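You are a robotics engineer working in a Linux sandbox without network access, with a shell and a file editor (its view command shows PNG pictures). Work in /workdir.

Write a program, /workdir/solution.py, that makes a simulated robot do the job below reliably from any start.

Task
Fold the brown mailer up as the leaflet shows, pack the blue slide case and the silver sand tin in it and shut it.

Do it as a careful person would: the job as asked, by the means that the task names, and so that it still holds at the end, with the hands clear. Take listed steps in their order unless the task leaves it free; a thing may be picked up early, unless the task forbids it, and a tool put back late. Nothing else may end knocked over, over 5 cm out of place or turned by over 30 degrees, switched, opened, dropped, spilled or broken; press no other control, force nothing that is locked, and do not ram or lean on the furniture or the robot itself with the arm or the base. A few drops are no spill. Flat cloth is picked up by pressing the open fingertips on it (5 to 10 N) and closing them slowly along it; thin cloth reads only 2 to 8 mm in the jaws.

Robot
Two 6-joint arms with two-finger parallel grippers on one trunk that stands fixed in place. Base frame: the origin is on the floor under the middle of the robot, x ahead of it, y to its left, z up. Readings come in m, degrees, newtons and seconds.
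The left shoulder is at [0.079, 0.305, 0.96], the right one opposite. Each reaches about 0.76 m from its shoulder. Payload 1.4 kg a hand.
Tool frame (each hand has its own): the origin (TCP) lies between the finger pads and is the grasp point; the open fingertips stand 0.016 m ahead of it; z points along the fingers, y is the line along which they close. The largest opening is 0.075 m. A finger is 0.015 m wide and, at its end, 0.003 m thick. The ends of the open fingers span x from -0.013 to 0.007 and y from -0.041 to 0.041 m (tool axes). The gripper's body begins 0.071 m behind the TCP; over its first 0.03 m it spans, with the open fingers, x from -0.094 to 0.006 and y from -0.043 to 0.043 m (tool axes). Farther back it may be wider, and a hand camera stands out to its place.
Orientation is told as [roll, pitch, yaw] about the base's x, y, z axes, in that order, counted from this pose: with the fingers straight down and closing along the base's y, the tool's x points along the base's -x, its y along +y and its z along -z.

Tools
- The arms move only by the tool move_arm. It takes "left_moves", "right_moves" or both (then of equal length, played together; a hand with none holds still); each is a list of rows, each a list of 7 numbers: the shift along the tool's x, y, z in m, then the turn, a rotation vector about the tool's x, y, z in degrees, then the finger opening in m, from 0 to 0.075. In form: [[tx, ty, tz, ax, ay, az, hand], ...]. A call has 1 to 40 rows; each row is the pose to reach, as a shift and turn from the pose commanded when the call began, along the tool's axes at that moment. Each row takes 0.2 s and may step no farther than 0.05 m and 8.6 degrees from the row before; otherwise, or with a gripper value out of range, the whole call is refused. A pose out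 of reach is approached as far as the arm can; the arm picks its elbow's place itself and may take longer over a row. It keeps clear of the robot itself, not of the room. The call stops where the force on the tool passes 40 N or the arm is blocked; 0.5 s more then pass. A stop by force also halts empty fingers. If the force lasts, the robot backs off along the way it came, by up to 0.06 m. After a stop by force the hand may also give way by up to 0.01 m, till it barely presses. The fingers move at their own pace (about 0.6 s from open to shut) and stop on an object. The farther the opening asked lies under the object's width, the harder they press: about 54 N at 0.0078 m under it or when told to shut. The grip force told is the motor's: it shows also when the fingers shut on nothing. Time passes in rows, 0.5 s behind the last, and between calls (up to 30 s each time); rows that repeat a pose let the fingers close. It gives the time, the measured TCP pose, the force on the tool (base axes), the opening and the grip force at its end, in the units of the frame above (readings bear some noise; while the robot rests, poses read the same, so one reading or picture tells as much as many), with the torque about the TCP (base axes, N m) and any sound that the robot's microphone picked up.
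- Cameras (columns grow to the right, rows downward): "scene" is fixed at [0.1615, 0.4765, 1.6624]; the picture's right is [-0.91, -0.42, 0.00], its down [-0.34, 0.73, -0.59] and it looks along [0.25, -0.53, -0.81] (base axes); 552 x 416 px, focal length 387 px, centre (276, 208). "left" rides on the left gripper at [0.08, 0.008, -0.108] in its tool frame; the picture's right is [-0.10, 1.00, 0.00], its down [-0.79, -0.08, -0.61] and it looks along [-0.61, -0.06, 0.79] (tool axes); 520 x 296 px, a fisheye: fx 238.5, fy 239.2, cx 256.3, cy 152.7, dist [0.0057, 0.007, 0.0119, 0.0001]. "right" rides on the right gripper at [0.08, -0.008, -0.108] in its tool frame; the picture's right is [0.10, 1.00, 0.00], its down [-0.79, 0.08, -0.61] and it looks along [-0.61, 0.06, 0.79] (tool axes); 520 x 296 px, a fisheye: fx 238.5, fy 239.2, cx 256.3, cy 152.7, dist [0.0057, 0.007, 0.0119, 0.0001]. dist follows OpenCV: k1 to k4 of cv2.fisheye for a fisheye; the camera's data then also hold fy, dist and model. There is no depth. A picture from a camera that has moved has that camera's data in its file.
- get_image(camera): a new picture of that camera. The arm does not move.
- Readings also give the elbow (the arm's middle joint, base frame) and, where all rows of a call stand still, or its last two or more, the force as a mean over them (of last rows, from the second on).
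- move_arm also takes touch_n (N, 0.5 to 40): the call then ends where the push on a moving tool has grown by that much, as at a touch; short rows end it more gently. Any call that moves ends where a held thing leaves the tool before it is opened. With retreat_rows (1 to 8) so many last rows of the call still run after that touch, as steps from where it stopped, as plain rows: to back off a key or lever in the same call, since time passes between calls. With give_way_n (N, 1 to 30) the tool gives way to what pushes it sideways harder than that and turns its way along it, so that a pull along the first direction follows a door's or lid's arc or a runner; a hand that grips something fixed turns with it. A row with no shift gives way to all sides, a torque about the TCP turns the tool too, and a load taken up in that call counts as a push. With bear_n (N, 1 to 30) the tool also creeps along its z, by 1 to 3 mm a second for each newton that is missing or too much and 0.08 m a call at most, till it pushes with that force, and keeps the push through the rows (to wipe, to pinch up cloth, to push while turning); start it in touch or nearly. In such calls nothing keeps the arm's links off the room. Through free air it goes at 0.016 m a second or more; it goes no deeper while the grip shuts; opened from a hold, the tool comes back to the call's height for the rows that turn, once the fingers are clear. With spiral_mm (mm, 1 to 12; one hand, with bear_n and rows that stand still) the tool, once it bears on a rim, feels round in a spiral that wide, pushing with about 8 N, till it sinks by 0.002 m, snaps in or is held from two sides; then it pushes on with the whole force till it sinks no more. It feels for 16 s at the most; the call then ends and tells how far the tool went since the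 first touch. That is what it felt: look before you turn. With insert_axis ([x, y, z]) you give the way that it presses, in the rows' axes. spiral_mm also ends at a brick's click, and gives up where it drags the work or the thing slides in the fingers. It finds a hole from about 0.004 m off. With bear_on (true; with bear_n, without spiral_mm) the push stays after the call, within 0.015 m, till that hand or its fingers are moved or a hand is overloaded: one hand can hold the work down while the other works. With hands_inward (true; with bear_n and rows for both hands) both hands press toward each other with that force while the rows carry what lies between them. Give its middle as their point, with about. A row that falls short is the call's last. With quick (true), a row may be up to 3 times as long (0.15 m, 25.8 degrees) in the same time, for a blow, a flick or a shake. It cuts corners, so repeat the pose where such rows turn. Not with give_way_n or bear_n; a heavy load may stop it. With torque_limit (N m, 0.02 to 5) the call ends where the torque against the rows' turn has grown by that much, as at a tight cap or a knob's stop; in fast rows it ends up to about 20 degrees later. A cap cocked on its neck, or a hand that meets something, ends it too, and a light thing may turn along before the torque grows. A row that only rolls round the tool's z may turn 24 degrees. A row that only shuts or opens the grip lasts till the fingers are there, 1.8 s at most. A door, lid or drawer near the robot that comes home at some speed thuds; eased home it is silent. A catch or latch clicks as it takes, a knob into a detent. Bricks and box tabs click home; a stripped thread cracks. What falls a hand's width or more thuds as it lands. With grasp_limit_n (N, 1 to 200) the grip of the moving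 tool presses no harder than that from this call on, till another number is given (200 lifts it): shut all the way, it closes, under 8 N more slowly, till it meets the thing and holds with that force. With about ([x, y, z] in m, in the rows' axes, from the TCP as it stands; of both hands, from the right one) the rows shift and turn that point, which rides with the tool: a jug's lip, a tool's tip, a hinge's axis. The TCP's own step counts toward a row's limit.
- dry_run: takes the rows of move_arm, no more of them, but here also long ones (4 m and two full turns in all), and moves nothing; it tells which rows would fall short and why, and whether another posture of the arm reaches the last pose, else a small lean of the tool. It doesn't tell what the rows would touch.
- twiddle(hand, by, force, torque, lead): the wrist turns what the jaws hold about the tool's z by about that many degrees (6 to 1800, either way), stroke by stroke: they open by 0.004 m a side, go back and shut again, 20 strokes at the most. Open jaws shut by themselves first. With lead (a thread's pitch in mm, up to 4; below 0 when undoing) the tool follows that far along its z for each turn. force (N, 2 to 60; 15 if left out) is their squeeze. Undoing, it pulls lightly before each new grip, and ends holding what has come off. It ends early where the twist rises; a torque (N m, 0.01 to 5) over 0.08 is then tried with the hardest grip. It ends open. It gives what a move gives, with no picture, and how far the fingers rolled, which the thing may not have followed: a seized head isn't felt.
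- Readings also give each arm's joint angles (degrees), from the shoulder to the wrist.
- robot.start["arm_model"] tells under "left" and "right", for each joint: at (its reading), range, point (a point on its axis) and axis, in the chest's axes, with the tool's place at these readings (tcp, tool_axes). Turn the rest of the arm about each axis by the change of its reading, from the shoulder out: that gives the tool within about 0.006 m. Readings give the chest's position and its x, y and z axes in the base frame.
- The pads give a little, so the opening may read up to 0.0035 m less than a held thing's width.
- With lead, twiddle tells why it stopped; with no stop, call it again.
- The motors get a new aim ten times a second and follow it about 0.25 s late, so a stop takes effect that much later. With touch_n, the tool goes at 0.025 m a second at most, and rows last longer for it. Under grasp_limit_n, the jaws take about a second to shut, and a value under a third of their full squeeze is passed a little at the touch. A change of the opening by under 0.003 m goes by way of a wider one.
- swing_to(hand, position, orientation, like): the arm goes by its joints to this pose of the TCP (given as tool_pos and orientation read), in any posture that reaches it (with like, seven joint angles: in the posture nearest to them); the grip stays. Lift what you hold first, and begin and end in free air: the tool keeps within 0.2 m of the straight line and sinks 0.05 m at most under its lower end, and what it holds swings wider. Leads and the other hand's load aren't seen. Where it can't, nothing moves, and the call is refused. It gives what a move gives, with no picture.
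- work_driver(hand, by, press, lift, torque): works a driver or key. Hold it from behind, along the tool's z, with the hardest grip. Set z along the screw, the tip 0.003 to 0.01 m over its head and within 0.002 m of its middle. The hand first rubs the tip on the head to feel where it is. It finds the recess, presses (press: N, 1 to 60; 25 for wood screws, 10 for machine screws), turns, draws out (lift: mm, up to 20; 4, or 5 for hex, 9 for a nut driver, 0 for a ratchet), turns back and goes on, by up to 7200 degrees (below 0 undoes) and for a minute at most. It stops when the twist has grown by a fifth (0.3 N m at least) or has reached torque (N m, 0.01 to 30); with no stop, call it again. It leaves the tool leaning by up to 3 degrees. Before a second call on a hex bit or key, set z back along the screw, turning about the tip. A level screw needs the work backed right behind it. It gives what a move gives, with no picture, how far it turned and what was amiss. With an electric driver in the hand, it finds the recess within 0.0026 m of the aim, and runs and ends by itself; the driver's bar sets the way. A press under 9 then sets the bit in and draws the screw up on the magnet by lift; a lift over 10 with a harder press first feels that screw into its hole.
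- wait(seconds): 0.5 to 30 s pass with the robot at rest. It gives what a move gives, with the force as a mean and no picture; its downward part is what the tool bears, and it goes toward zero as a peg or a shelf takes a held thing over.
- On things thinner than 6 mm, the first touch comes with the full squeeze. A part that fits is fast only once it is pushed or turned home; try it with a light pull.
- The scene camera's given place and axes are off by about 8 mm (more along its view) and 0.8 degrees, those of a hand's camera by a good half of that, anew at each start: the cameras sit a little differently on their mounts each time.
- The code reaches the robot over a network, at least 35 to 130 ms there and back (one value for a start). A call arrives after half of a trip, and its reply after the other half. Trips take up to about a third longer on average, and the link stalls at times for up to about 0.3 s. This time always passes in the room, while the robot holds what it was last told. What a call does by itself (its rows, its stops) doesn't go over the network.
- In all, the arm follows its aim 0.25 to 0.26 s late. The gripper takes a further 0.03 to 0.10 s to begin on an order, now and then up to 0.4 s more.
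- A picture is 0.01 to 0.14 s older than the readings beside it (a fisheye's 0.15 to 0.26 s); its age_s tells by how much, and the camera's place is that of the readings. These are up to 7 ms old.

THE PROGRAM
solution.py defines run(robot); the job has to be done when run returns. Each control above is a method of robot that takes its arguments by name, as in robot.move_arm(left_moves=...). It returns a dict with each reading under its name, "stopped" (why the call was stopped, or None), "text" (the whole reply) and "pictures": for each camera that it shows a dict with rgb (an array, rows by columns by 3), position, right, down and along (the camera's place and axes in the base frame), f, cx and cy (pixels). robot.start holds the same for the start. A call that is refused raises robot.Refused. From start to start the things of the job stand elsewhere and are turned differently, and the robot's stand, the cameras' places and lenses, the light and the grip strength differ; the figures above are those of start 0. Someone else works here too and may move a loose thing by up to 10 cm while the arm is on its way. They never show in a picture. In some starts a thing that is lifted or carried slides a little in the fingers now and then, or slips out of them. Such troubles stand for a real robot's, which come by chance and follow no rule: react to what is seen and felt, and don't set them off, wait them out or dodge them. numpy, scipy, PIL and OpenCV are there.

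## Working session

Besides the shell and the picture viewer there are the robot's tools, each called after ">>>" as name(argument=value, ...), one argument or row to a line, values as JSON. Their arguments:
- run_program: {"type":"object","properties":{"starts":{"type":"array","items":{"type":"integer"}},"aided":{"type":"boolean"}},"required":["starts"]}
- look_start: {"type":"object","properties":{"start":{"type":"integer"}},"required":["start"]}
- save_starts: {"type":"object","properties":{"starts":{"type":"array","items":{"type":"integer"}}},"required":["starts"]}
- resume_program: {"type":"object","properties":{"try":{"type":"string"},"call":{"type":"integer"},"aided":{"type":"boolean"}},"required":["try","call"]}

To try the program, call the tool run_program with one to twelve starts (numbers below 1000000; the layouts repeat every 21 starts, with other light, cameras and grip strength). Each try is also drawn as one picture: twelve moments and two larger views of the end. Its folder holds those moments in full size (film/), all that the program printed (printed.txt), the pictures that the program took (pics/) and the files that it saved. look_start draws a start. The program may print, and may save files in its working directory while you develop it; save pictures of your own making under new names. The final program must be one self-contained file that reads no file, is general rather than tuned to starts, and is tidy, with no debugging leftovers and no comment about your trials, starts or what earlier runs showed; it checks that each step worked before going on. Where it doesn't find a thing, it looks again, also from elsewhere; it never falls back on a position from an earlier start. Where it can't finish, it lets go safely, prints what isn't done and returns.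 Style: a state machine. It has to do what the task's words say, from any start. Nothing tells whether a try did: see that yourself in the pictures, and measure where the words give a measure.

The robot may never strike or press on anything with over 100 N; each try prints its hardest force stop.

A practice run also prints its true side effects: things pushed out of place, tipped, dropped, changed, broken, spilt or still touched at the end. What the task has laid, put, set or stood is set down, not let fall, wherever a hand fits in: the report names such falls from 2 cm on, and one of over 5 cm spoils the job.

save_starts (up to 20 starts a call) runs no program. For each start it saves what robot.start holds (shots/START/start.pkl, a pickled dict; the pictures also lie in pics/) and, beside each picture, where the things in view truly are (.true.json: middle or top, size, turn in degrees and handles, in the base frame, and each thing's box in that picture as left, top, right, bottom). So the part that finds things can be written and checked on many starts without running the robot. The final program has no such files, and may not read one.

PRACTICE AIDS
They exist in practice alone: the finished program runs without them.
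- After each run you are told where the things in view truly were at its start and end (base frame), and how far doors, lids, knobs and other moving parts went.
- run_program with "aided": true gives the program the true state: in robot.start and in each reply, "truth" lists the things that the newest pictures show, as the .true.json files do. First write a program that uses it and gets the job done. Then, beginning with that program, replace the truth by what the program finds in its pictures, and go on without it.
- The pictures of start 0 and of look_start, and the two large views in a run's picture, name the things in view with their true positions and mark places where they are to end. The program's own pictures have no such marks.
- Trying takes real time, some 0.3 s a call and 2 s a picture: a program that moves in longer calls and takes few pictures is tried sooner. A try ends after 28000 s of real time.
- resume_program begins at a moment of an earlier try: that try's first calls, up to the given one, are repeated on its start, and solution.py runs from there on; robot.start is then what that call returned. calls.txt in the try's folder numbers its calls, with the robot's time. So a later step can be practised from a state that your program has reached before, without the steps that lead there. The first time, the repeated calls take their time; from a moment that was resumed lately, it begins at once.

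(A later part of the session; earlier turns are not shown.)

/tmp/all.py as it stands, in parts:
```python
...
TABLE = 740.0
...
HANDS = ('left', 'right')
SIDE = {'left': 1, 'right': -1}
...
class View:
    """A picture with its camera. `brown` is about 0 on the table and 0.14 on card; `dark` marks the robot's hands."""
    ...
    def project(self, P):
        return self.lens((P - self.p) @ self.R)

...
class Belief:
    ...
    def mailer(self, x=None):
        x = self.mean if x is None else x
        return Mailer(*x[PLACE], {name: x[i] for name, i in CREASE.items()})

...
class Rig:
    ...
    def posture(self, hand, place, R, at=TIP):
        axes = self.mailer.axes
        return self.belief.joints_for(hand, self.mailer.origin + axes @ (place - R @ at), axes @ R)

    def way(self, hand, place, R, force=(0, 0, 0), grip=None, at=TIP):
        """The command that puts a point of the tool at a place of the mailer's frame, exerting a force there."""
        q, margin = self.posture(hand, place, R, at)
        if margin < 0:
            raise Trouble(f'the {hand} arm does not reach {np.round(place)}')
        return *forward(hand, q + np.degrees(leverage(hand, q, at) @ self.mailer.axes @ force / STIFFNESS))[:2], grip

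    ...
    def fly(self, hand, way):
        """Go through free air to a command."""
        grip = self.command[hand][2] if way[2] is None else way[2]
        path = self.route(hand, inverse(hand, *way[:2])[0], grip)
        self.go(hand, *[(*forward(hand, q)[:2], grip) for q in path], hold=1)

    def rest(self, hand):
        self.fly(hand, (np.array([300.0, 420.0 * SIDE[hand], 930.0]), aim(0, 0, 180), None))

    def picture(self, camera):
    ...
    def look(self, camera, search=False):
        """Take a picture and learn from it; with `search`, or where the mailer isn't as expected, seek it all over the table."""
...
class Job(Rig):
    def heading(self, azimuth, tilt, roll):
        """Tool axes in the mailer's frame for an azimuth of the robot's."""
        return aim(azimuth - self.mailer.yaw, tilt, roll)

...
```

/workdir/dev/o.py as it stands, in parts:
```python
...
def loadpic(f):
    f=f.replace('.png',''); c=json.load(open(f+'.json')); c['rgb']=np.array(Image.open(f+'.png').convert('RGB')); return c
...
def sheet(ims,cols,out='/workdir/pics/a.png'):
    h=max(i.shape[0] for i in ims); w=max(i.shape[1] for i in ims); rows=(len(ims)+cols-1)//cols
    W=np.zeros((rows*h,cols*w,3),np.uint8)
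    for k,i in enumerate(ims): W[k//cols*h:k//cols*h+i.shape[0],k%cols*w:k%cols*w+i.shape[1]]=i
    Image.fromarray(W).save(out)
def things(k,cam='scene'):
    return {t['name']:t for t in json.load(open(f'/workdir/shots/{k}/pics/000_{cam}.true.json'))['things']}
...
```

```bash
cd /workdir; cat src/g_walls.py src/h_ears.py src/i_lid.py
```

```text
    # ------------------------------------------------------------ small skills
    def spot(self, name, x, y, z=CARD / 2, **angles):
        """A point of a panel, and the panel's inward normal, with some creases at other angles than the present ones."""
        R, t = fold(self.mailer.angles | angles)[name]
        return R @ [x, y, z] + t, R[:, 2]

    def flat_side(self, hand, place, azimuth, *tilts):
        """The roll with which the fingers' flat side faces an azimuth and the arm is farthest from its limits."""
        return max((90, -90), key=lambda roll: min(self.posture(hand, place, aim(azimuth, tilt, roll))[1] for tilt in tilts))

    def press(self, hand, place, R, force=16.0):
        """Hold the card down with the shut fingertips."""
        place = np.array(place, float)
        self.fly(hand, self.way(hand, place + 45 * UP, R, grip=0))
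        self.look(hand)
        self.go(hand, self.way(hand, place + 8 * UP, R), step=20)
        self.go(hand, self.way(hand, place, R), self.way(hand, place, R, -force * UP), step=6)

    def lift(self, hand, height=50.0):
        place, R = self.pose(hand)
        self.go(hand, self.way(hand, place + 4 * UP, R), self.way(hand, place + height * UP, R), step=20)

    def touch_table(self, hand, place, R, at):
        """Lower a fingertip till the arm lags behind; returns the height at which it stands."""
        for z in np.arange(-2.0, -15, -3):
            self.go(hand, self.way(hand, place + z * UP, R, at=at), step=5)
            height = self.pose(hand, at)[0][2]
            if height - z > 1.8:
                return height
        raise Trouble('the table is not where it was seen')

    def scoop(self, hand, name, edge, upto=42, push=8.0):
        """Give a flap that lies flat a first bend: a fingertip bears against its cut edge and lifts it by friction."""
        _, hinge, out, _ = PANELS[name]
        edge = np.array([*edge, 0.0])
        length, azimuth = (edge - hinge) @ out, np.degrees(np.arctan2(-out[1], -out[0]))
        roll = self.flat_side(hand, edge, azimuth, -4, -20)
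        R = aim(azimuth, -4, roll)
        at = np.array([0.0, -2 * np.sign(out @ R[:, 1]), 16.0])
        self.fly(hand, self.way(hand, edge + 10 * out + 40 * UP, R, grip=0, at=at))
        self.look(hand)
        self.go(hand, self.way(hand, edge + 8 * out + 5 * UP, R, at=at), step=20)
        edge[2] = self.touch_table(hand, edge + 8 * out, R, at)
        self.go(hand, *[self.way(hand, edge + gap * out, R, -force * out - 1.5 * UP, at=at) for gap, force in ((8, 0), (0, 1), (0, push))], step=4)
        edge += out * ((self.pose(hand, at)[0] - edge) @ out)
        self.go(hand, self.way(hand, edge, R, -push * out - 1.5 * UP, at=at), step=4)
        edge += out * ((self.pose(hand, at)[0] - edge) @ out)
        ways = []
        for angle in range(3, upto + 1, 3):
            turn = rotv(np.cross(out, UP), angle)
            R = aim(azimuth, -np.clip(angle - 3, 4, 20), roll)
            ways.append(self.way(hand, edge + length * (turn @ out - out), R, turn @ (min(1.2, angle / 12) * UP - push * out), at=at))
        self.go(hand, *ways, step=6)
        self.say('arc', hand, at=at)
        place = self.pose(hand, at)[0]
        self.go(hand, self.way(hand, place + 3 * turn @ out, R, at=at), self.way(hand, place + 25 * out + 10 * UP, R, at=at), step=10)
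        self.unsure(2, 1, **{name: (0.5 * upto - 5, 8)})
        self.look(hand)
        return self.mailer.angles[name] > 9

    def against(self, hand, name, x, y, angle, R):
        """The command that bears against the front or back wall's outer face and holds it at an angle."""
        place, normal = self.spot(name, x, y, -2.0, **{name: angle})
        return self.way(hand, place, R, normal * (50 + 0.9 * angle + 11 * max(angle - 137, 0)) / (abs(y) - 54) - UP * np.clip(angle - 110, 0, 20) / 20)

    # ------------------------------------------------------------ front and back wall
    def sideways(self):
        """The hands at the front wall and at the lid, and the mailer's x toward the robot, while the lid points to one side."""
        return ('right', 'left', -1) if self.mailer.axes[1, 1] > 0 else ('left', 'right', 1)

    def scoop_tuck(self):
        first, second, near = self.sideways()
        self.press(first, (20 * near, 145, 4), aim(90, 50, -90 * near))
        assert self.scoop(second, 'tuck', (20 * near, 279.5))
        self.lift(first)

    def raise_front(self):
        first, second, near = self.sideways()
        x = 32 * near
        self.fly(first, self.way(first, (x, -150, 70), aim(90, 20, -90 * near)))
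        self.press(second, (x, 25, 4), aim(-90, 50, 90 * near))
        assert self.scoop(first, 'front', (x, -117.3))
        R = aim(90, 52, -90 * near)
        self.fly(first, self.way(first, (x, -135, 20), R))
        self.go(first, self.way(first, (x, -126, 4), R), self.way(first, (x, -108, 4), R), step=10)
        self.go(first, *[self.against(first, 'front', x, -102, a, aim(90, np.interp(a, [30, 90], [52, 58]), -90 * near)) for a in range(10, 131, 10)], step=12)
        self.go(first, *[self.against(first, 'front', x, -102, a, aim(90, 58, -90 * near)) for a in (140, 148, 156)], step=4)
        self.say('bend', first)
        self.unsure(2, 1, front=(150, 4), **{'front_ear' + k: (-30, 10) for k in '+-'})
        self.lift(second)
        self.say('left', first)
        self.look(second)

    def raise_back(self):
        first, second, near = self.sideways()
        x = 15 * near

        def axes(tilt):
            return aim(-90 - near * np.interp(tilt, [52, 70], [0, 10]), tilt, 90 * near)

        def polar(angle, radius, tilt, push=0.0):
            along = rotv([1, 0, 0], angle) @ [0, 1, 0]
            return self.way(second, [x, 54.1, 1.5] + radius * along, axes(tilt), push * np.cross([1, 0, 0], along))

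        self.fly(second, self.way(second, (x, 300, 25), axes(52)))
        self.look(second)
        self.go(second, *[self.way(second, (x, y, z), axes(tilt)) for y, z, tilt in ((290, 7, 54), (260, 8, 56), (230, 17, 66), (197, 29, 75))], step=10)
        self.say('under', second, first)
        for part in (((20, 143, 76), (30, 143, 76), (40, 142, 74)), ((55, 141, 70), (70, 141, 66)), ((85, 140, 66), (95, 139, 66), (106, 139, 66))):
            self.go(second, *[polar(*p, 1.0) for p in part], step=15)
            self.say('lift', second, first)
        self.go(second, *[polar(*p) for p in ((90, 140, 66), (75, 141, 66), (60, 142, 70), (42, 142, 74), (40, 52, 74))], step=15)
        self.say('back', second, first)
        for part in (((50, 48, 72), (65, 48, 70)), ((80, 48, 66), (95, 48, 60), (110, 48, 60)), ((120, 48, 60),)):
            self.go(second, *[self.against(second, 'back', x, 54 + r, a, axes(tilt)) for a, r, tilt in part], step=15)
            self.say('bend', second, first)
        RA, R = self.pose(first)[1], axes(60)

        def both(*pairs):
            self.move({first: [self.against(first, 'front', 32 * near, -102, a, RA) for a, _ in pairs],
                       second: [self.against(second, 'back', x, 102, a, R) for _, a in pairs]}, step=5)

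        both((148, 124), (140, 130), (134, 136), (132, 142))
        self.wait(12)
        self.say('held', second, first)
        both((128, 130), (118, 118), (104, 104))
        self.move({first: [self.way(first, (32 * near, -90, 50), RA)], second: [self.way(second, (x, 90, 50), R)]}, step=8)
        self.unsure(4, 2, front=(88, 4), back=(80, 4), lid=(0, 3), tuck=(15, 6), **{'front_ear' + k: (-15, 8) for k in '+-'})
        self.move({first: [self.way(first, (32 * near, -170, 80), RA)], second: [self.way(second, (x, 190, 80), R)]}, hold=1)
        self.look(first)
        self.look(second)

    # ------------------------------------------------------------ ears
    def pinch(self, hand, wall, place, R, lead):
        """Grip the front or back wall, coming in by `lead`, and so stand it upright."""
        place, self.holds[hand] = np.array(place, float), (np.array(place, float), R, np.array(lead, float))
        self.fly(hand, self.way(hand, place + lead, R, grip=OPEN))
        self.look(hand)
        self.go(hand, self.way(hand, place + 0.7 * np.array(lead), R, grip=50), self.way(hand, place, R), step=15)
        self.go(hand, self.way(hand, place, R, grip=25), self.way(hand, place, R, grip=12), self.way(hand, place, R, grip=0), hold=3, loose=True)
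        if not 0.8 < self.opening(hand) < 5:
            raise Trouble(f'the {wall} wall is not between the fingers')
        self.unsure(2.5, 1, **{wall: (90, 2)})
        return place

    def let_go(self, hand, lead, opening=30):
        place, R = self.pose(hand)
        self.go(hand, self.way(hand, place, R), self.way(hand, place, R, grip=opening), hold=2, loose=True)
        self.go(hand, self.way(hand, place + lead, R), step=20)

    def carry(self, hand, place, R):
        """Slide the mailer by its gripped front wall toward its work place, lid at the far side, as far as the wrist turns."""
        start, ways = self.mailer, []
        change = np.array([self.depth - start.x, -start.y, wrap(-90 - start.yaw)])
        for k in np.linspace(0, 1, int(np.abs(change * [1, 1, 3]).max() / 12) + 2):
            last, self.mailer = self.mailer, Mailer(*self.belief.mean[PLACE] + k * change, start.angles)
            if k and self.posture(hand, place, R)[1] < 3:
                self.mailer = last
                break
            ways.append(self.way(hand, place + UP, R))
        self.go(hand, *ways, hold=1)
        self.belief.mean[PLACE] = self.mailer.x, self.mailer.y, self.mailer.yaw
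        self.unsure(4, 2)

    depth = 420.0

    def turn_box(self):
        hand, other, near = self.sideways()
        self.rest(other)
        R = aim(90 - 90 * near, 0, 0)
        self.carry(hand, self.pinch(hand, 'front', (30 * near, -54.1, 39), R, 65 * UP), R)
        self.say('turned', hand)
        self.let_go(hand, 50 * UP, OPEN)
        self.unsure(4, 1, front=(87, 3), back=(77, 5))
        self.look(hand)
        self.rest(hand)

    def hold_box(self, side):
        """The hand of the other side grips the front wall and presses it down."""
        hand, R = HANDS[side < 0], aim(90 - 90 * side, 32, 180)
        place = self.pinch(hand, 'front', (-38 * side, -54.1, 39), R, 65 * UP)
        self.carry(hand, place, R)
        self.go(hand, self.way(hand, place, R, -6 * UP), step=5)
        self.say('hold', hand)
        return place, R

    def hold_back(self, side):
        hand, R = HANDS[side < 0], aim(90 - 90 * side, 54, 0)
        self.let_go(hand, 60 * UP)
        self.unsure(2, 1, front=(87, 3))
        place = self.pinch(hand, 'back', (-72 * side, 54.1, 41), R, (-85 * side, 0, 10))
        self.go(hand, self.way(hand, place, R, -6 * UP), step=5)
        self.say('hold', hand)
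        self.held = place, R

    def bear(self, hand, point, normal, R, force, grip=None):
        """The command with which the shut fingertips bear on a surface point, pushing along its normal."""
        x, y, _ = normal @ R
        return self.way(hand, point - normal * (5.5 * abs(x) + 2.8 * abs(y)), R, force, grip)

    def fold_ear(self, side, wall, upto=154):
        hand, name, R = HANDS[side > 0], wall + '_ear' + '-+'[side > 0], aim(90 + 90 * side, 39, 14 * side)
        x, y = side * 124, {'front': -71, 'back': 71}[wall]

        def at(angle, push=1.0):
            point, normal = self.spot(name, x, y, 0, **{name: angle})
            return self.bear(hand, point, normal, R, push * (17 + 0.3 * angle) / 39 * normal, 0)

        first = self.mailer.angles[name] - 20
        start = self.spot(name, x, y, -3, **{name: first})[0]
        self.fly(hand, self.way(hand, start + [35 * side, 0, 12], R, grip=0))
        self.look(hand)
        self.go(hand, self.way(hand, start, R), *[at(a) for a in np.arange(first + 20, upto, 10)], at(upto), step=8, hold=8)
        self.say('swept', hand)
        self.go(hand, *[at(a) for a in (135, 120, 105, 90)], self.way(hand, (135 * side, y * 0.25, 20), R), step=10, hold=1)
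        self.unsure(1.5, 1, **{name: (85, 6), wall: (self.mailer.angles[wall] - 2, 4)})
        self.look(hand)

    def fold_ears(self, side):
        self.held = self.hold_box(side)
        for wall in ('back', 'front'):
            self.fold_ear(side, wall)

    def swap(self, side):
        hand = HANDS[side < 0]
        self.let_go(hand, self.holds[hand][2], 50)
        for hand in HANDS:
            self.rest(hand)

    # ------------------------------------------------------------ side walls
    def fold_side(self, side):
        holder, hand, k = HANDS[side < 0], HANDS[side > 0], '-+'[side > 0]
        held, held_axes = self.held

        def tipped(angle, press):
            turn, pivot = rotv([0, -side, 0], angle), np.array([-88.3 * side, 0, 0])
            return self.way(holder, pivot + turn @ (held - pivot), turn @ held_axes, -press * UP)

        def tips(upper, tilt, opening):
            """The command that has the upper fingertip at a place (outward, up) of the side wall's section."""
            x, z = np.array(upper) + opening / 2 * np.array([np.cos(np.radians(tilt)), -np.sin(np.radians(tilt))])
            return self.way(hand, np.array([side * x, -6, z]), aim(90 + 90 * side, tilt, 90 * side) @ rotv([0, 1, 0], -np.interp(tilt, [30, 60], [30, 22])), grip=opening)

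        def arc(angle, radius):
            return 88.3 + radius * np.cos(np.radians(angle)), 1.5 + radius * np.sin(np.radians(angle))

        self.fly(hand, tips((250, 20), 54, 0))
        self.look(hand)
        self.go(holder, tipped(0, 2), tipped(7, 2), step=2, turn=1, hold=1)
        self.say('tipped', holder)
        self.go(hand, tips((235, 11), 54, 0), tips((203, 11), 54, 0), step=10)
        self.go(holder, tipped(0, 2), tipped(0, 7), step=2, turn=1)
        self.say('under', hand, holder)
        self.go(hand, *[tips(arc(a, r), t, w) for a, r, t, w in ((15, 115, 60, 0), (30, 116, 66, 0), (45, 116, 68, 0), (60, 116, 68, 0), (72, 116, 66, 30), (85, 116, 64, 70))], step=12)
        self.say('up', hand, holder)
        for part in ((((78, 117), 66, 70), ((56, 109), 60, 70)), (((39, 92), 42, 70), ((30, 68), 29, 70)), (((35, 39), 12, 57), ((46, 25), 3, 45)), (((56, 17), 0, 35), ((62, 13), 0, 29))):
            self.go(hand, *[tips(*p) for p in part], step=6, turn=4, loose=True)
            self.say('over', hand)
        self.go(hand, tips((76, 13), 0, 15), tips((85, 13), 0, 0), hold=4, loose=True)
        self.say('pinch', hand, holder)
        self.save('pinched')
        self.seat(side)

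    def seat(self, side):
        holder, hand, k = HANDS[side < 0], HANDS[side > 0], '-+'[side > 0]
        place, R = self.pose(hand)
        self.clicks = 0
        self.go(hand, self.way(hand, place, R, (2 * side, 0, -3)), self.way(hand, place, R, (2.5 * side, 0, -3), 12), step=4, hold=3, loose=True)
        self.say('drag', hand)
        self.let_go(hand, (0, -25, 70), 34)
        self.say('free', hand)
        self.go(hand, self.way(hand, (81.5 * side, 0, 84), R, grip=0), self.way(hand, (81.5 * side, 0, 72), R), step=10)
        for force in (8, 13, 18):
            self.go(hand, self.way(hand, (81.5 * side, 0, 68), R, -force * UP), step=5)
            self.say('press', hand)
            if self.clicks >= 2:
                break
        self.lift(hand)
        self.unsure(2, 1, **{n + k: (90, 4) for n in ('outer', 'top', 'inner', 'front_ear', 'back_ear')})
        self.look(hand)

    # ------------------------------------------------------------ lid
    def lean(self):
        return self.mailer.angles['back'] + self.mailer.angles['lid'] - 90

    def fold_wing(self, side, upto=162):
        holder, hand, name = HANDS[side < 0], HANDS[side > 0], 'wing' + '-+'[side > 0]

        def grasp():
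            return self.spot('lid', -48 * side, 200)[0], rotv([1, 0, 0], self.lean()) @ aim(90 - 90 * side, 45, 180)

        def axes(angle):
            return aim(90 + side * np.interp(angle, [0, 160], [78, 35]), 55, 180)

        def at(angle):
            point, normal = self.spot(name, 121 * side, 178, 0, **{name: angle})
            force = normal * np.clip(28 + 0.5 * angle, 0, max(1.7 * angle, 0)) / 44
            return self.bear(hand, point, normal, axes(angle), force), self.way(holder, held, R, -force - UP)

        def sweep(angles, **options):
            ways = [at(angle) for angle in angles]
            self.move({hand: [way[0] for way in ways], holder: [way[1] for way in ways]}, step=15, **options)

        held, R = grasp()
        self.fly(holder, self.way(holder, held + [-85 * side, 3, 32], R, grip=OPEN))
        self.look(holder)
        self.fly(hand, self.way(hand, self.spot(name, 140 * side, 182, -28)[0], axes(0), grip=0))
        self.look(hand)
        held, R = grasp()
        self.go(holder, self.way(holder, held + [-22 * side, 3, 28], R), self.way(holder, held, R), step=20)
        self.go(holder, *[self.way(holder, held, R, grip=w) for w in (45, 25, 12, 0)], hold=3, loose=True)
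        self.say('pinched', holder)
        self.go(hand, self.way(hand, self.spot(name, 121 * side, 178, -16)[0], axes(0)), step=15)
        for part in (range(0, 61, 10), range(70, 121, 10), range(130, upto, 8)):
            sweep(part)
            self.say('sweep', hand, holder)
        sweep([upto], hold=8)
        self.say('swept', hand, holder)
        sweep([145, 130, 115, 100, 85])
        self.go(hand, self.way(hand, self.spot(name, 130 * side, 178, -30, **{name: 85})[0], axes(85)), hold=1)
        self.let_go(holder, (-22 * side, 3, 28), 50)
        self.go(holder, self.way(holder, held + [-85 * side, 3, 32], R))
        self.unsure(3, 2, lid=(0, 3), tuck=(12, 5), **{name: (95, 8)})
        self.look(hand)
        self.look(holder)

    def hold_wall(self, side, force=13.0):
        """Press a side wall down, near its front end; returns what makes the command that also withstands a push."""
        hand, R, at = HANDS[side > 0], aim(90 + 90 * side, 42, 0), np.array([-4.0, 0, 16])
        self.fly(hand, self.way(hand, (112 * side, -22, 95), R, grip=0, at=at))
        self.look(hand)
        place = np.array([87 * side, -22, 66])
        self.settle(hand, place + 5 * UP, R, at=at, step=15)
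        self.go(hand, self.way(hand, place, R, at=at), self.way(hand, place, R, -force * UP, at=at), step=5)
        self.say('holding', hand, at=at)
        return lambda push: self.way(hand, place, R, -force * UP - push * [0.6, 0.6, 0], at=at)

    def bend_tuck(self, side=1):
        hand = HANDS[side > 0]

        def at(tuck, lid=0.0, back=0.0, grip=None):
            lid += self.mailer.angles['lid']
            R = rotv([1, 0, 0], self.mailer.angles['back'] - 90 + lid + tuck) @ aim(90 + 90 * side, 45, 180)
            push = np.clip(2.6 * (tuck - 15), 0, 43 + 0.78 * tuck) / 105
            return self.way(hand, self.spot('tuck', 42 * side, 246, tuck=tuck, lid=lid)[0] - back * R[:, 2], R, (0, push, 0), grip)

        self.hold_wall(-side)
        self.fly(hand, at(self.mailer.angles['tuck'], back=70, grip=OPEN))
        self.look(hand)
        start = self.mailer.angles['tuck']
        self.go(hand, at(start), step=20)
        self.go(hand, *[at(start, grip=w) for w in (45, 25, 12, 0)], hold=3, loose=True)
        self.say('pinched', hand)
        self.go(hand, *[at(a, -a / 9) for a in range(25, 91, 8)], turn=5, hold=5)
        self.say('bent', hand)
        self.go(hand, *[at(a, -a / 18) for a in range(80, 44, -9)], turn=5)
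        R = self.pose(hand)[1]
        self.let_go(hand, -65 * R[:, 2], 20)
        self.unsure(1.5, 1, lid=(0, 3), tuck=(45, 8))
        self.look(hand)

    def close(self, side=1):
        hand, angles = HANDS[side > 0], dict(self.mailer.angles)
        holder = HANDS[side < 0]
        self.lift(holder, 25)
        brace = self.hold_wall(-side, 17)

        def at(lean, tuck, gap=0.0):
            lid = lean + 90 - angles['back']
            point, normal = self.spot('tuck', -42 * side, 255, -gap, lid=lid, tuck=tuck)
            moments = [np.clip(2.6 * (a - angles[n]), 0, 44 + 0.8 * a) for n, a in (('lid', lid), ('tuck', tuck))]
            push = moments[1] / 33
            drag = (moments[0] - push * (33 + 104.7 * np.cos(np.radians(tuck)))) / (104.7 * np.sin(np.radians(tuck)))
            R = aim(90 + side * np.interp(lean + tuck, [50, 140], [65, 25]), np.interp(lean + tuck, [50, 160], [36, 48]), 180)
            x, y, _ = normal @ R
            return point - normal * (5.5 * abs(x) + 2.8 * abs(y)), R, (push * normal - drag * np.cross(normal, [1, 0, 0])) * (gap == 0)

        lean, tuck = self.lean(), angles['tuck']
        self.fly(hand, self.way(hand, *at(lean, tuck, 25), grip=0))
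        self.look(hand)
        self.go(hand, self.way(hand, *at(lean, tuck, 4)), step=10)
        for part in (((5, tuck + 5), (15, tuck + 9), (25, tuck + 14), (33, 66), (39, 76), (43, 86)), ((46, 96), (49, 105), (53, 109)), ((60, 109), (66, 107), (73, 102))):
            steps = [at(*p) for a, b in zip(((lean, tuck),) + part, part) for p in np.linspace(a, b, 4)[1:]]
            lean, tuck = part[-1]
            self.move({hand: [self.way(hand, *step) for step in steps], holder: [brace(step[2]) for step in steps]})
            print(steps[-1][0], steps[-1][2])
            self.say('close', hand, holder)
        place, R = self.pose(hand)
        self.move({hand: [self.way(hand, place + [0, -12, 3], R), self.way(hand, place + [0, -20, 45], R)], holder: [brace(np.zeros(3))]}, step=8, hold=2)
        self.say('off', hand)
        self.go(hand, self.way(hand, (0, -30, 125), R), self.way(hand, (0, -30, 66), R), self.way(hand, (0, -30, 65), R, -6 * UP), step=8, hold=3)
        self.say('pressed', hand)
        self.lift(hand, 70)
        self.lift(HANDS[side < 0], 70)
        self.wait(3)
        self.say('left', hand)
        self.unsure(1, 1, lid=(90, 8), tuck=(88, 5))
        self.look(hand)
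```

```bash
cd /workdir; cat dev/harness.py dev/o.py dev/sheet.py; ls shots/6 shots/6/*; cat shots/6/pics/*scene.true.json | head -c 3000
```

```text
# ======================= dev harness
import pickle, base64, zlib, traceback
np.set_printoptions(precision=1, suppress=True, linewidth=170)
TN = {'front wall': 'front', 'back wall': 'back', 'lid': 'lid', 'tuck flap': 'tuck'}
for _k, _s in (('left', '-'), ('right', '+')):
    TN.update({_k + ' lid wing': 'wing' + _s, _k + ' front ear': 'front_ear' + _s, _k + ' back ear': 'back_ear' + _s, _k + ' outer wall': 'outer' + _s, _k + ' wall top': 'top' + _s, _k + ' inner wall': 'inner' + _s})
class Spy:
    def __init__(s, robot, n=0):
        s._r, s.n, s.start, s.Refused, s.ang, s.fresh, s.box, s.T = robot, n, robot.start, robot.Refused, {}, {}, None, {}
        s.note(robot.start)
    def note(s, r):
        T = {t['name']: t for t in r.get('truth', [])}
        if not T: return
        s.T.update(T)
        s.fresh = {v: T['brown mailer ' + k]['now'] for k, v in TN.items() if 'brown mailer ' + k in T}; s.ang.update(s.fresh)
        if 'brown mailer' in T: m = T['brown mailer']; s.box = np.array([m['centre'][0] * 1000, m['centre'][1] * 1000, m['yaw'], m['tilt'], m['centre'][2] * 1000 - 741])
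    def __getattr__(s, name):
        def call(**kw):
            r = getattr(s._r, name)(**kw); s.n += 1; s.note(r)
            snd = [l[:200] for l in r.get('text', '').split('\n') if l and not re.match(r"(time|(left|right)_(tool_pos|orientation|force|moment|grip_width|grasp_force|joint angles|elbow|mean force)|\w+ joints allow a turn about the tool's z of|chest \w+):", l)] if name != 'get_image' else []
            if snd: print('   SOUND', s.n, snd)
            return r
        return call
def short(n): return n.replace('front_ear', 'fe').replace('back_ear', 'be').replace('outer', 'o').replace('inner', 'i').replace('wing', 'w')
class Dev(Job):
    gauge = np.zeros(3); quiet = False
    def boxerr(s):
        b = s.robot.box
        if b is None: return ''
        d = s.belief.mean[:3] - b[:3] - s.gauge; d[2] = wrap(d[2]); d[:2] = d[:2] @ s.mailer.axes[:2, :2]
        return 'box err %.0f %.0f %.1f' % tuple(d) + (' TILT %d z%.0f' % (b[3], b[4]) if b[3] else '')
    def news(s, k, v):
        new = abs(s.told.get(k, 0) - v) > 1.5
        if new: s.told[k] = v
        return new
    told = {}
    def say(s, tag, *hs, at=TIP):
        if s.quiet: return
        print('%d %s' % (s.robot.n, tag), *['%s%s F%s w%.1f' % (h[0].upper(), s.pose(h, at)[0], s.force(h, at), s.opening(h)) for h in hs], '|', s.boxerr(), ' '.join('%s=%.0f' % (short(k), v) for k, v in s.robot.fresh.items() if s.news(k, v)))
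    def picture(s, camera):
        v = Job.picture(s, camera); s.shots.append(dict(n=s.robot.n, cam=camera, prior=copy.deepcopy(s.belief.__dict__), ang=dict(s.robot.ang), fresh=dict(s.robot.fresh), box=s.robot.box, view={k: getattr(v, k) for k in ('p', 'pivot', 'hand', 'joints', 'tone')})); return v
    def look(s, camera, *a, **k):
        q = Job.look(s, camera, *a, **k); s.shots[-1]['post'] = copy.deepcopy(s.belief.__dict__)
        if not s.quiet: print('%d look %s %.2f' % (s.robot.n, camera, q), s.boxerr(), ' '.join('%s=%.0f(%+.0f~%.0f)' % (short(k), v, s.mailer.angles[k] - v, s.belief.cov[CREASE[k], CREASE[k]] ** 0.5) for k, v in s.robot.fresh.items() if s.news(k, v) or (abs(s.mailer.angles[k] - v) > 4 and k[:3] not in ('top', 'inn'))))
        return q
    def save(s, name):
        d = {k: v for k, v in s.__dict__.items() if k not in ('robot', 'shots', 'belief', 'mailer', 'reading')}
        d['reading'] = {k: v for k, v in s.reading.items() if k not in ('pictures', 'truth')}
        pickle.dump((d, s.belief.__dict__, s.robot.n, s.robot.ang), open('ck_%s.pkl' % name, 'wb')); print('CHECKPOINT', name, 'call', s.robot.n, 't=%.0f' % s.reading['time'])
def dev_run(robot, steps):
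    spy = Spy(robot); j = Dev(spy); j.shots = []
    if CHECKPOINT:
        d, b, spy.n, ang = pickle.loads(zlib.decompress(base64.b64decode(CHECKPOINT))); j.__dict__.update(d); j.belief.__dict__.update(b); j.mailer = j.belief.mailer(); spy.ang = ang | spy.ang; j.told.update(spy.ang)
    try:
        for st in steps:
            name = st if isinstance(st, str) else st.__name__
            j.quiet = name.startswith('-'); name = name.lstrip('-')
            if isinstance(st, str):
                f, *args = name.split(':'); getattr(j, f)(*[eval(a) for a in args]); name = name.replace(':', '').replace("'", '')
            else: st(j)
            if name == 'survey' and spy.box is not None:
                j.gauge = j.belief.mean[:3] - spy.box[:3]; j.gauge[2] = wrap(j.gauge[2]); print('gauge', j.gauge, 'box', j.belief.mean[:3])
            j.save(name)
    except Exception:
        print('call', spy.n, traceback.format_exc()[-700:])
    pickle.dump(j.shots, open('shots.pkl', 'wb'))
import glob, json, pickle, time, os, sys
open('/tmp/all.py','w').write(''.join(open(_f).read() for _f in sorted(glob.glob('/workdir/src/[a-y]_*.py')))); exec(compile(open('/tmp/all.py').read(),'/tmp/all.py','exec'))
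from PIL import Image
np.set_printoptions(precision=1,suppress=True,linewidth=170)
def loadpic(f):
    f=f.replace('.png',''); c=json.load(open(f+'.json')); c['rgb']=np.array(Image.open(f+'.png').convert('RGB')); return c
def draw(view,mailer,sc=1.3):
    im=cv2.resize(view.rgb,None,fx=sc,fy=sc,interpolation=cv2.INTER_CUBIC)
    idx,P,uv,n,o=visible_edges(view,mailer)
    if len(idx):
        off,pl,hid=find_edges(view,uv,n,o,3)
        for p,oo,f,l,h in zip(uv,o,off,pl,hid):
            col=(120,120,255) if h else ((0,255,0) if oo else (0,255,255)) if (l>0.3 and abs(f)<1.5) else (255,0,0)
            cv2.circle(im,tuple(np.round((p+0.5)*sc-0.5).astype(int)),1,col,-1)
    return im
def sheet(ims,cols,out='/workdir/pics/a.png'):
    h=max(i.shape[0] for i in ims); w=max(i.shape[1] for i in ims); rows=(len(ims)+cols-1)//cols
    W=np.zeros((rows*h,cols*w,3),np.uint8)
    for k,i in enumerate(ims): W[k//cols*h:k//cols*h+i.shape[0],k%cols*w:k%cols*w+i.shape[1]]=i
    Image.fromarray(W).save(out)
def things(k,cam='scene'):
    return {t['name']:t for t in json.load(open(f'/workdir/shots/{k}/pics/000_{cam}.true.json'))['things']}
class FakeRobot:
    """plays moves perfectly; no pictures"""
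    def __init__(s,k=6): s.start=pickle.load(open(f'/workdir/shots/{k}/start.pkl','rb'))
def offline(x,y,yaw,**ang):
    j=Job(FakeRobot()); j.belief.mean[PLACE]=x,y,yaw
    for k,v in ang.items(): j.belief.mean[CREASE[k]]=v
    j.mailer=j.belief.mailer(); return j
def sketch(j,qs,views=((90,0),(0,0),(0,89.9)),sc=0.9,size=(500,380),c=(0,0,110)):
    """qs: list of (hand,q,opening); box frame"""
    m=j.mailer; loc=lambda P:(P-m.origin)@m.axes; polys=[]; ims=[]
    for n,(Rn,t) in fold(m.angles).items(): polys.append((np.c_[PANELS[n][3],np.full(len(PANELS[n][3]),1.5)]@Rn.T+t,(200,160,100),0))
    for hand,q,g in qs:
        col=(90,90,220) if hand=='left' else (90,200,90); p,R,_=j.belief.true_pose(hand,q)
        for b in hull_points(g).reshape(-1,8,3): polys.append((loc(b@R.T+p),col,1))
        for b in j.limbs(hand,q): polys.append((loc(b[None]),col,2))
    for az,el in views:
        a,e=np.radians([az,el]); d=np.array([np.sin(a)*np.cos(e),-np.cos(a)*np.cos(e),np.sin(e)]); r=np.array([np.cos(a),np.sin(a),0]); u=np.cross(d,r)
        im=np.full((size[1],size[0],3),255,np.uint8)
        for P,col,kind in sorted(polys,key=lambda t:(t[0]@d).mean()):
            Q=P-c; uv=np.c_[size[0]/2+sc*Q@r,size[1]/2-sc*Q@u].astype(np.int32)
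            if kind==2: uv=cv2.ellipse2Poly(tuple(map(int,uv[0])),(int(LIMB*sc),)*2,0,0,360,20)
            if kind: uv=cv2.convexHull(uv)
            ov=im.copy(); cv2.fillPoly(ov,[uv],col); im=cv2.addWeighted(im,0.5,ov,0.5,0); cv2.polylines(im,[uv],True,(0,0,0),1)
        ims.append(im)
    return np.hstack(ims)
def gaps(j,hand,q,g,skip=2,panels=NAMES):
    """nearest (mm, part, panel), leaving out the fingertips"""
    p,R,_=j.belief.true_pose(hand,q); B=hull(g); out=[]; balls=j.limbs(hand,q)
    nm=['body','motor','cam']+['fin%d'%(i//2) for i in range(10)]
    for n,pts,Rn,t in zip(NAMES,PANEL_POINTS,*j.mailer.panels()):
        if n not in panels: continue
        P=pts@Rn.T+t; near=((P-p)@R)[:,None]
        d=np.linalg.norm(np.maximum(np.maximum(B[:,0]-near,near-B[:,1]),0),axis=2).min(0)
        out+=[(round(v),a,n) for i,(v,a) in enumerate(zip(d,nm)) if not 3<=i<3+2*skip]+[(round(cdist(balls,P).min()-LIMB),'arm',n)]
    out.append((round(min((hull_points(g)[:24]@R.T+p)[:,2].min(),balls[:,2].min()-LIMB)-TABLE),'any','table'))
    return sorted(set(out))[:3]
class Dry(Job):
    """plays steps offline; records reach margins"""
    def __init__(s,x,y,yaw,seed=0,**ang):
        Job.__init__(s,FakeRobot()); s.belief.mean[PLACE]=x,y,yaw; s.worst=(99,); s.low=(99,)
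        if seed:
            r=np.random.default_rng(seed)
            for h in HANDS: s.belief.mean[ARM[h]]=r.normal(size=len(ARM_SD))*ARM_SD
        for k,v in ang.items(): s.belief.mean[CREASE[k]]=v
        s.mailer=s.belief.mailer()
        for h in HANDS: s.command[h]=(np.array([300.,420*SIDE[h],930]),aim(0,0,180),OPEN)
    def read_pose(s,h): return s.command[h][:2] if hasattr(s,'command') else Job.read_pose(s,h)
    def opening(s,h): return max(s.command[h][2],2.) if hasattr(s,'command') else OPEN
    def move(s,ways,step=45.,turn=8.,**k):
        for h in ways:
            for row in s.rows(h,ways[h],step,turn):
                q,m=inverse(h,*row[:2]); s.command[h]=row
                if m<s.worst[0]: s.worst=(round(m),h,np.round(q),np.round(s.pose(h)[0]))
        s.clicks+=2
    def look(s,*a,**k): return 1.
    def say(s,*a,**k): pass
    def save(s,*a): pass
    def wait(s,*a): pass
    def touch_table(s,*a): return 0.
def dry(steps,places,ang={},seeds=(0,1,2,3)):
    for P in places:
        for seed in seeds:
            j=Dry(*P,seed,**ang); out=[]
            for st in steps.split():
                f,*a=st.split(':'); j.worst=(99,)
                try: getattr(j,f)(*map(eval,a)); out.append('%s %s'%(st,j.worst[0] if j.worst[0]>6 else j.worst))
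                except Trouble as e: out.append('%s FAIL %s'%(st,e)); break
            print(P,seed,*out,sep=' | ')
TRAY=dict(front=88,back=84,tuck=16,**{n+k:90 for n in ('outer','top','inner','front_ear','back_ear') for k in '+-'})
#!/usr/bin/env python3
"""sheet.py out cols scale files...   (right/left pictures are turned by 180 deg with -r)"""
import sys
from PIL import Image, ImageDraw
a=sys.argv[1:]; rot='-r' in a; a=[x for x in a if x!='-r']
out,cols,sc=a[0],int(a[1]),float(a[2]); fs=a[3:]
ims=[]
for f in fs:
    im=Image.open(f).convert('RGB')
    if rot and ('right' in f or 'left' in f): im=im.rotate(180)
    im=im.resize((int(im.width*sc),int(im.height*sc)),Image.LANCZOS); ImageDraw.Draw(im).text((3,3),f.split('/')[-1],fill=(255,255,0)); ims.append(im)
w=max(i.width for i in ims); rows=[ims[i:i+cols] for i in range(0,len(ims),cols)]
H=sum(max(i.height for i in r) for r in rows); W=Image.new('RGB',(w*min(cols,len(ims)),H)); y=0
for r in rows:
    for k,i in enumerate(r): W.paste(i,(k*w,y))
    y+=max(i.height for i in r)
W.save(out)
shots/6/start.pkl

shots/6:
pics
start.pkl

shots/6/pics:
000_left.json
000_left.png
000_left.true.json
000_right.json
000_right.png
000_right.true.json
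000_scene.json
000_scene.png
000_scene.true.json
{"time_s": 0.0, "things": [{"name": "brown mailer", "centre": [0.461, 0.053, 0.741], "size": [0.176, 0.108, 0.003], "yaw": 172.0, "tilt": 0, "foot_top_z": [0.74, 0.743], "box": [204, 164, 280, 224]}, {"name": "blue slide case", "centre": [0.496, 0.336, 0.749], "size": [0.081, 0.037, 0.019], "yaw": 46.0, "tilt": 0, "foot_top_z": [0.74, 0.759], "box": [154, 261, 191, 287]}, {"name": "brown mailer inside", "top": [0.46, 0.049, 0.743], "size": [0.132, 0.081], "yaw": 172.0}, {"name": "silver sand tin", "centre": [0.424, -0.367, 0.749], "size": [0.054, 0.054, 0.018], "yaw": -23.0, "tilt": 0, "foot_top_z": [0.74, 0.758], "box": [309, 96, 325, 102]}, {"name": "brown mailer right lid wing", "centre": [0.337, -0.1, 0.741], "handles": [[0.313, -0.107, 0.741]], "moves": "turns", "axis": [0.15, 0.99, 0.0], "pivot": [0.36, -0.102, 0.741], "now": 0.0, "shut_open": [90.0, 0.0], "box": [290, 154, 321, 178]}, {"name": "brown mailer right back ear", "centre": [0.341, -0.014, 0.741], "handles": [[0.324, -0.008, 0.741]], "moves": "turns", "axis": [0.15, 0.99, 0.0], "pivot": [0.364, -0.02, 0.741], "now": 0.0, "shut_open": [90.0, 0.0], "box": [280, 179, 303, 202]}, {"name": "brown mailer lid", "centre": [0.436, -0.114, 0.741], "moves": "turns", "axis": [-0.99, 0.15, 0.0], "pivot": [0.444, -0.063, 0.741], "now": -0.0, "shut_open": [90.0, 0.0], "box": [246, 128, 310, 177]}, {"name": "brown mailer tuck flap", "centre": [0.424, -0.194, 0.741], "handles": [[0.421, -0.214, 0.741]], "moves": "turns", "axis": [-0.99, 0.15, 0.0], "pivot": [0.429, -0.166, 0.741], "now": -0.0, "shut_open": [90.0, 0.0], "box": [268, 119, 316, 151]}, {"name": "brown mailer back wall", "centre": [0.448, -0.032, 0.741], "moves": "turns", "axis": [-0.99, 0.15, 0.0], "pivot": [0.453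, 0.0, 0.741], "now": -0.0, "shut_open": [90.0, 0.0], "box": [230, 150, 292, 194]}, {"name": "brown mailer right outer wall", "centre": [0.342, 0.071, 0.741], "moves": "turns", "axis": [0.15, 0.99, 0.0], "pivot": [0.374, 0.066, 0.741], "now": -0.0, "shut_open": [90.0, 0.0], "box": [256, 195, 299, 237]}, {"name": "brown mailer right wall top", "centre": [0.308, 0.076, 0.741], "moves": "turns", "axis": [0.15, 0.99, 0.0], "pivot": [0.311, 0.075, 0.741], "now": 0.0, "shut_open": [90.0, 0.0], "box": [276, 207, 300, 237]}, {"name": "brown mailer right inner wall", "centre": [0.274, 0.081, 0.741], "handles": [[0.251, 0.084, 0.741]], "moves": "turns", "axis": [0.15, 0.99, 0.0], "pivot": [0.305, 0.076, 0.741], "now": 0.0, "shut_open": [90.0, 0.0], "box": [278, 208, 319, 249]}, {"name": "brown mailer left lid wing", "centre": [0.535, -0.129, 0.741], "handles": [[0.556, -0.143, 0.741]], "moves": "turns", "axis": [-0.15, -0.99, 0.0], "pivot": [0.513, -0.124, 0.741], "now": 0.0, "shut_open": [90.0, 0.0], "box": [240, 125, 265, 150]}, {"name": "brown mailer left back ear", "centre": [0.556, -0.046, 0.741], "handles": [[0.575, -0.045, 0.741]], "moves": "turns", "axis": [-0.15, -0.99, 0.0], "pivot": [0.532, -0.045, 0.741], "now": 0.0, "shut
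```

View /workdir/start0/pics/000_scene.png

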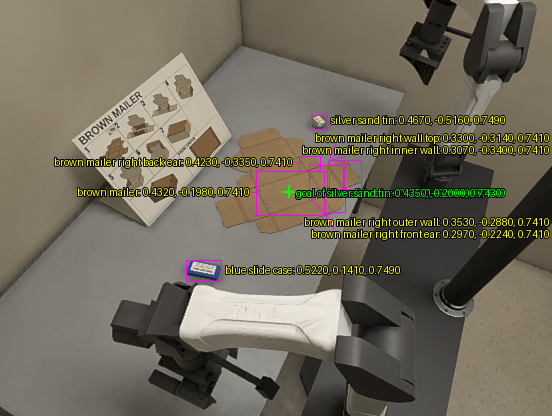

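```bash
cd /workdir; cat > /tmp/c.py <<'E'
exec(open('/workdir/dev/o.py').read())
ims=[]
for name in ('silver sand tin','blue slide case'):
  n=0
  for cam in ('right','left','scene'):
    for k in range(20):
        T=things(k,cam)
        if name in T and 'box' in T[name]:
            l,t,r,b=T[name]['box']; im=loadpic(f'/workdir/shots/{k}/pics/000_{cam}')['rgb']
            c=np.array([(l+r)/2,(t+b)/2]); s=max(r-l,b-t,24)*1.7
            M=np.array([[110/s,0,55-c[0]*110/s],[0,110/s,55-c[1]*110/s]])
            o=cv2.warpAffine(im,M,(110,110),flags=cv2.INTER_CUBIC); cv2.putText(o,f'{k}{cam[0]}',(2,12),0,0.4,(255,255,0)); 
            if n<(36 if name[0]=='s' else 24): ims.append(o); n+=1
  while len(ims)%12: ims.append(0*ims[0])
sheet(ims,12)
E
python3 /tmp/c.py; ls runs | tail -5; ls -la --time-style=full-iso runs/030*/ | head -20
```

```text
042_start6
043_start6
044_start6
045_start6
046_start6
total 1452
drwxr-xr-x  4 agent agent    4096 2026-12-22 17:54:06.267635890 +0000 .
drwxr-xr-x 51 agent agent    4096 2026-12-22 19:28:30.843906692 +0000 ..
-rw-r--r--  1 agent agent    1538 1970-01-01 00:00:00.000000000 +0000 calls.txt
-rw-r--r--  1 agent agent   46898 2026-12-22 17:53:56.050357406 +0000 ck_raise_back.pkl
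drwxr-xr-x  2 agent agent    4096 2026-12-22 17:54:06.259635889 +0000 film
-rw-r--r--  1 agent agent 1038335 1970-01-01 00:00:00.000000000 +0000 film.png
drwxr-xr-x  2 agent agent    4096 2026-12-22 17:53:55.711013751 +0000 pics
-rw-r--r--  1 agent agent    1750 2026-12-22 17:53:56.050357406 +0000 printed.txt
-rw-r--r--  1 agent agent  263151 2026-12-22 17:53:56.050583497 +0000 shots.pkl
-rw-r--r--  1 agent agent  102762 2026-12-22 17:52:43.675813060 +0000 solution.py
```

View /workdir/pics/a.png

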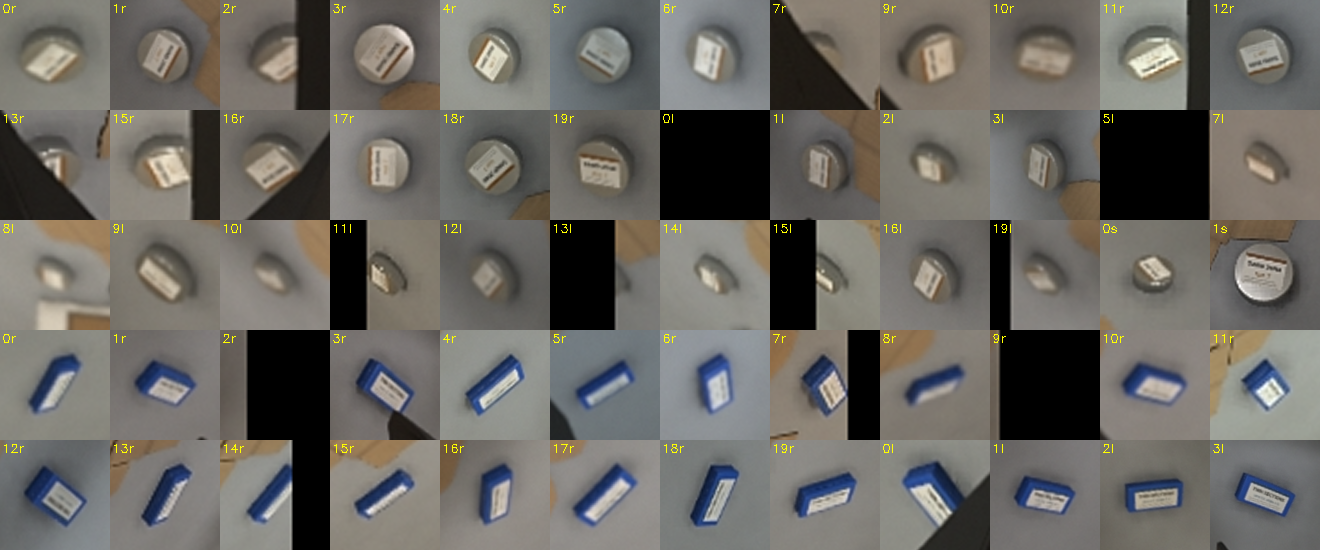

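```bash
cd /workdir; cat > /tmp/c.py <<'E'
exec(open('/workdir/dev/o.py').read())
ims=[]
G=np.mgrid[1000:0:-6.,900:-900:-6.,TABLE:TABLE+1].transpose(1,2,3,0)[:,:,0]
for k in range(20):
    v=View(loadpic(f'/workdir/shots/{k}/pics/000_scene')); uv=v.project(G).astype(np.float32)
    o=cv2.remap(v.rgb,uv[...,0],uv[...,1],cv2.INTER_LINEAR); cv2.putText(o,f'{k}',(2,12),0,0.4,(255,255,0))
    for y in (-600,-300,0,300,600): o[::4,int((900-y)/6)]=(255,0,0)
    for x in (200,400,600,800): o[int((1000-x)/6),::4]=(255,0,0)
    ims.append(o)
sheet(ims,4)
print([n for n in things(3) if 'mailer' not in n])
E
python3 /tmp/c.py
```

```text
['blue slide case', 'silver sand tin']
```

View /workdir/pics/a.png

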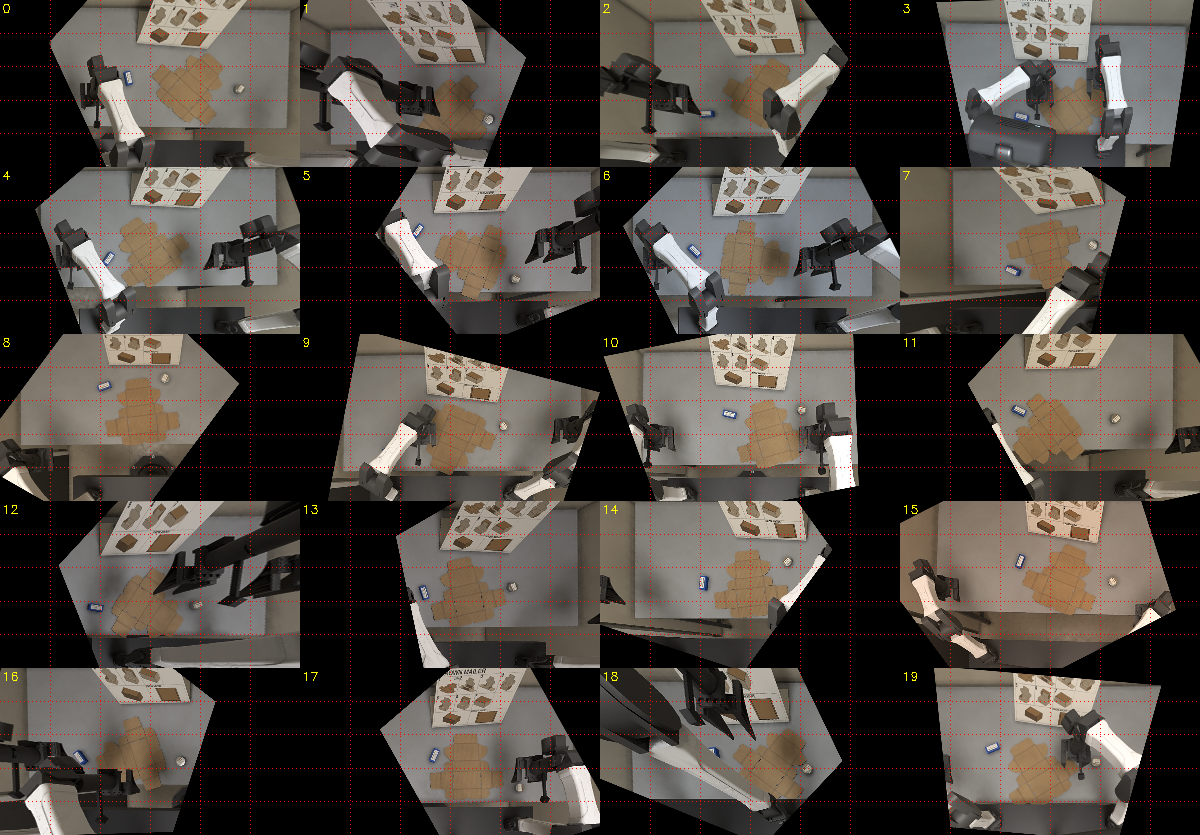

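```bash
cd /workdir; cat > dev/x2.py <<'E'
def closeups(j):
    for hand in HANDS: j.picture(hand)
    j.picture('scene')
    for name in ('blue slide case','silver sand tin'):
        t=j.robot.T.get(name)
        if t is None: print('no',name); continue
        P=np.array(t['centre'])*1000; hand=HANDS[int(P[1]<0)]; print(name,P,t['yaw'])
        az=np.degrees(np.arctan2(P[1]-300*SIDE[hand],P[0]-60)); place=(P-j.mailer.origin)@j.mailer.axes
        for back in (110,50):
            for tilt in (0,32,47,55):
                R=j.heading(az,tilt,180)
                if j.posture(hand,place-back*R[:,2],R)[1]>2:
                    j.fly(hand,j.way(hand,place-back*R[:,2],R)); j.look(hand); break
        j.rest(hand)
E
./mk "-survey @closeups" dev/x2.py
```

```text
(no output)
```

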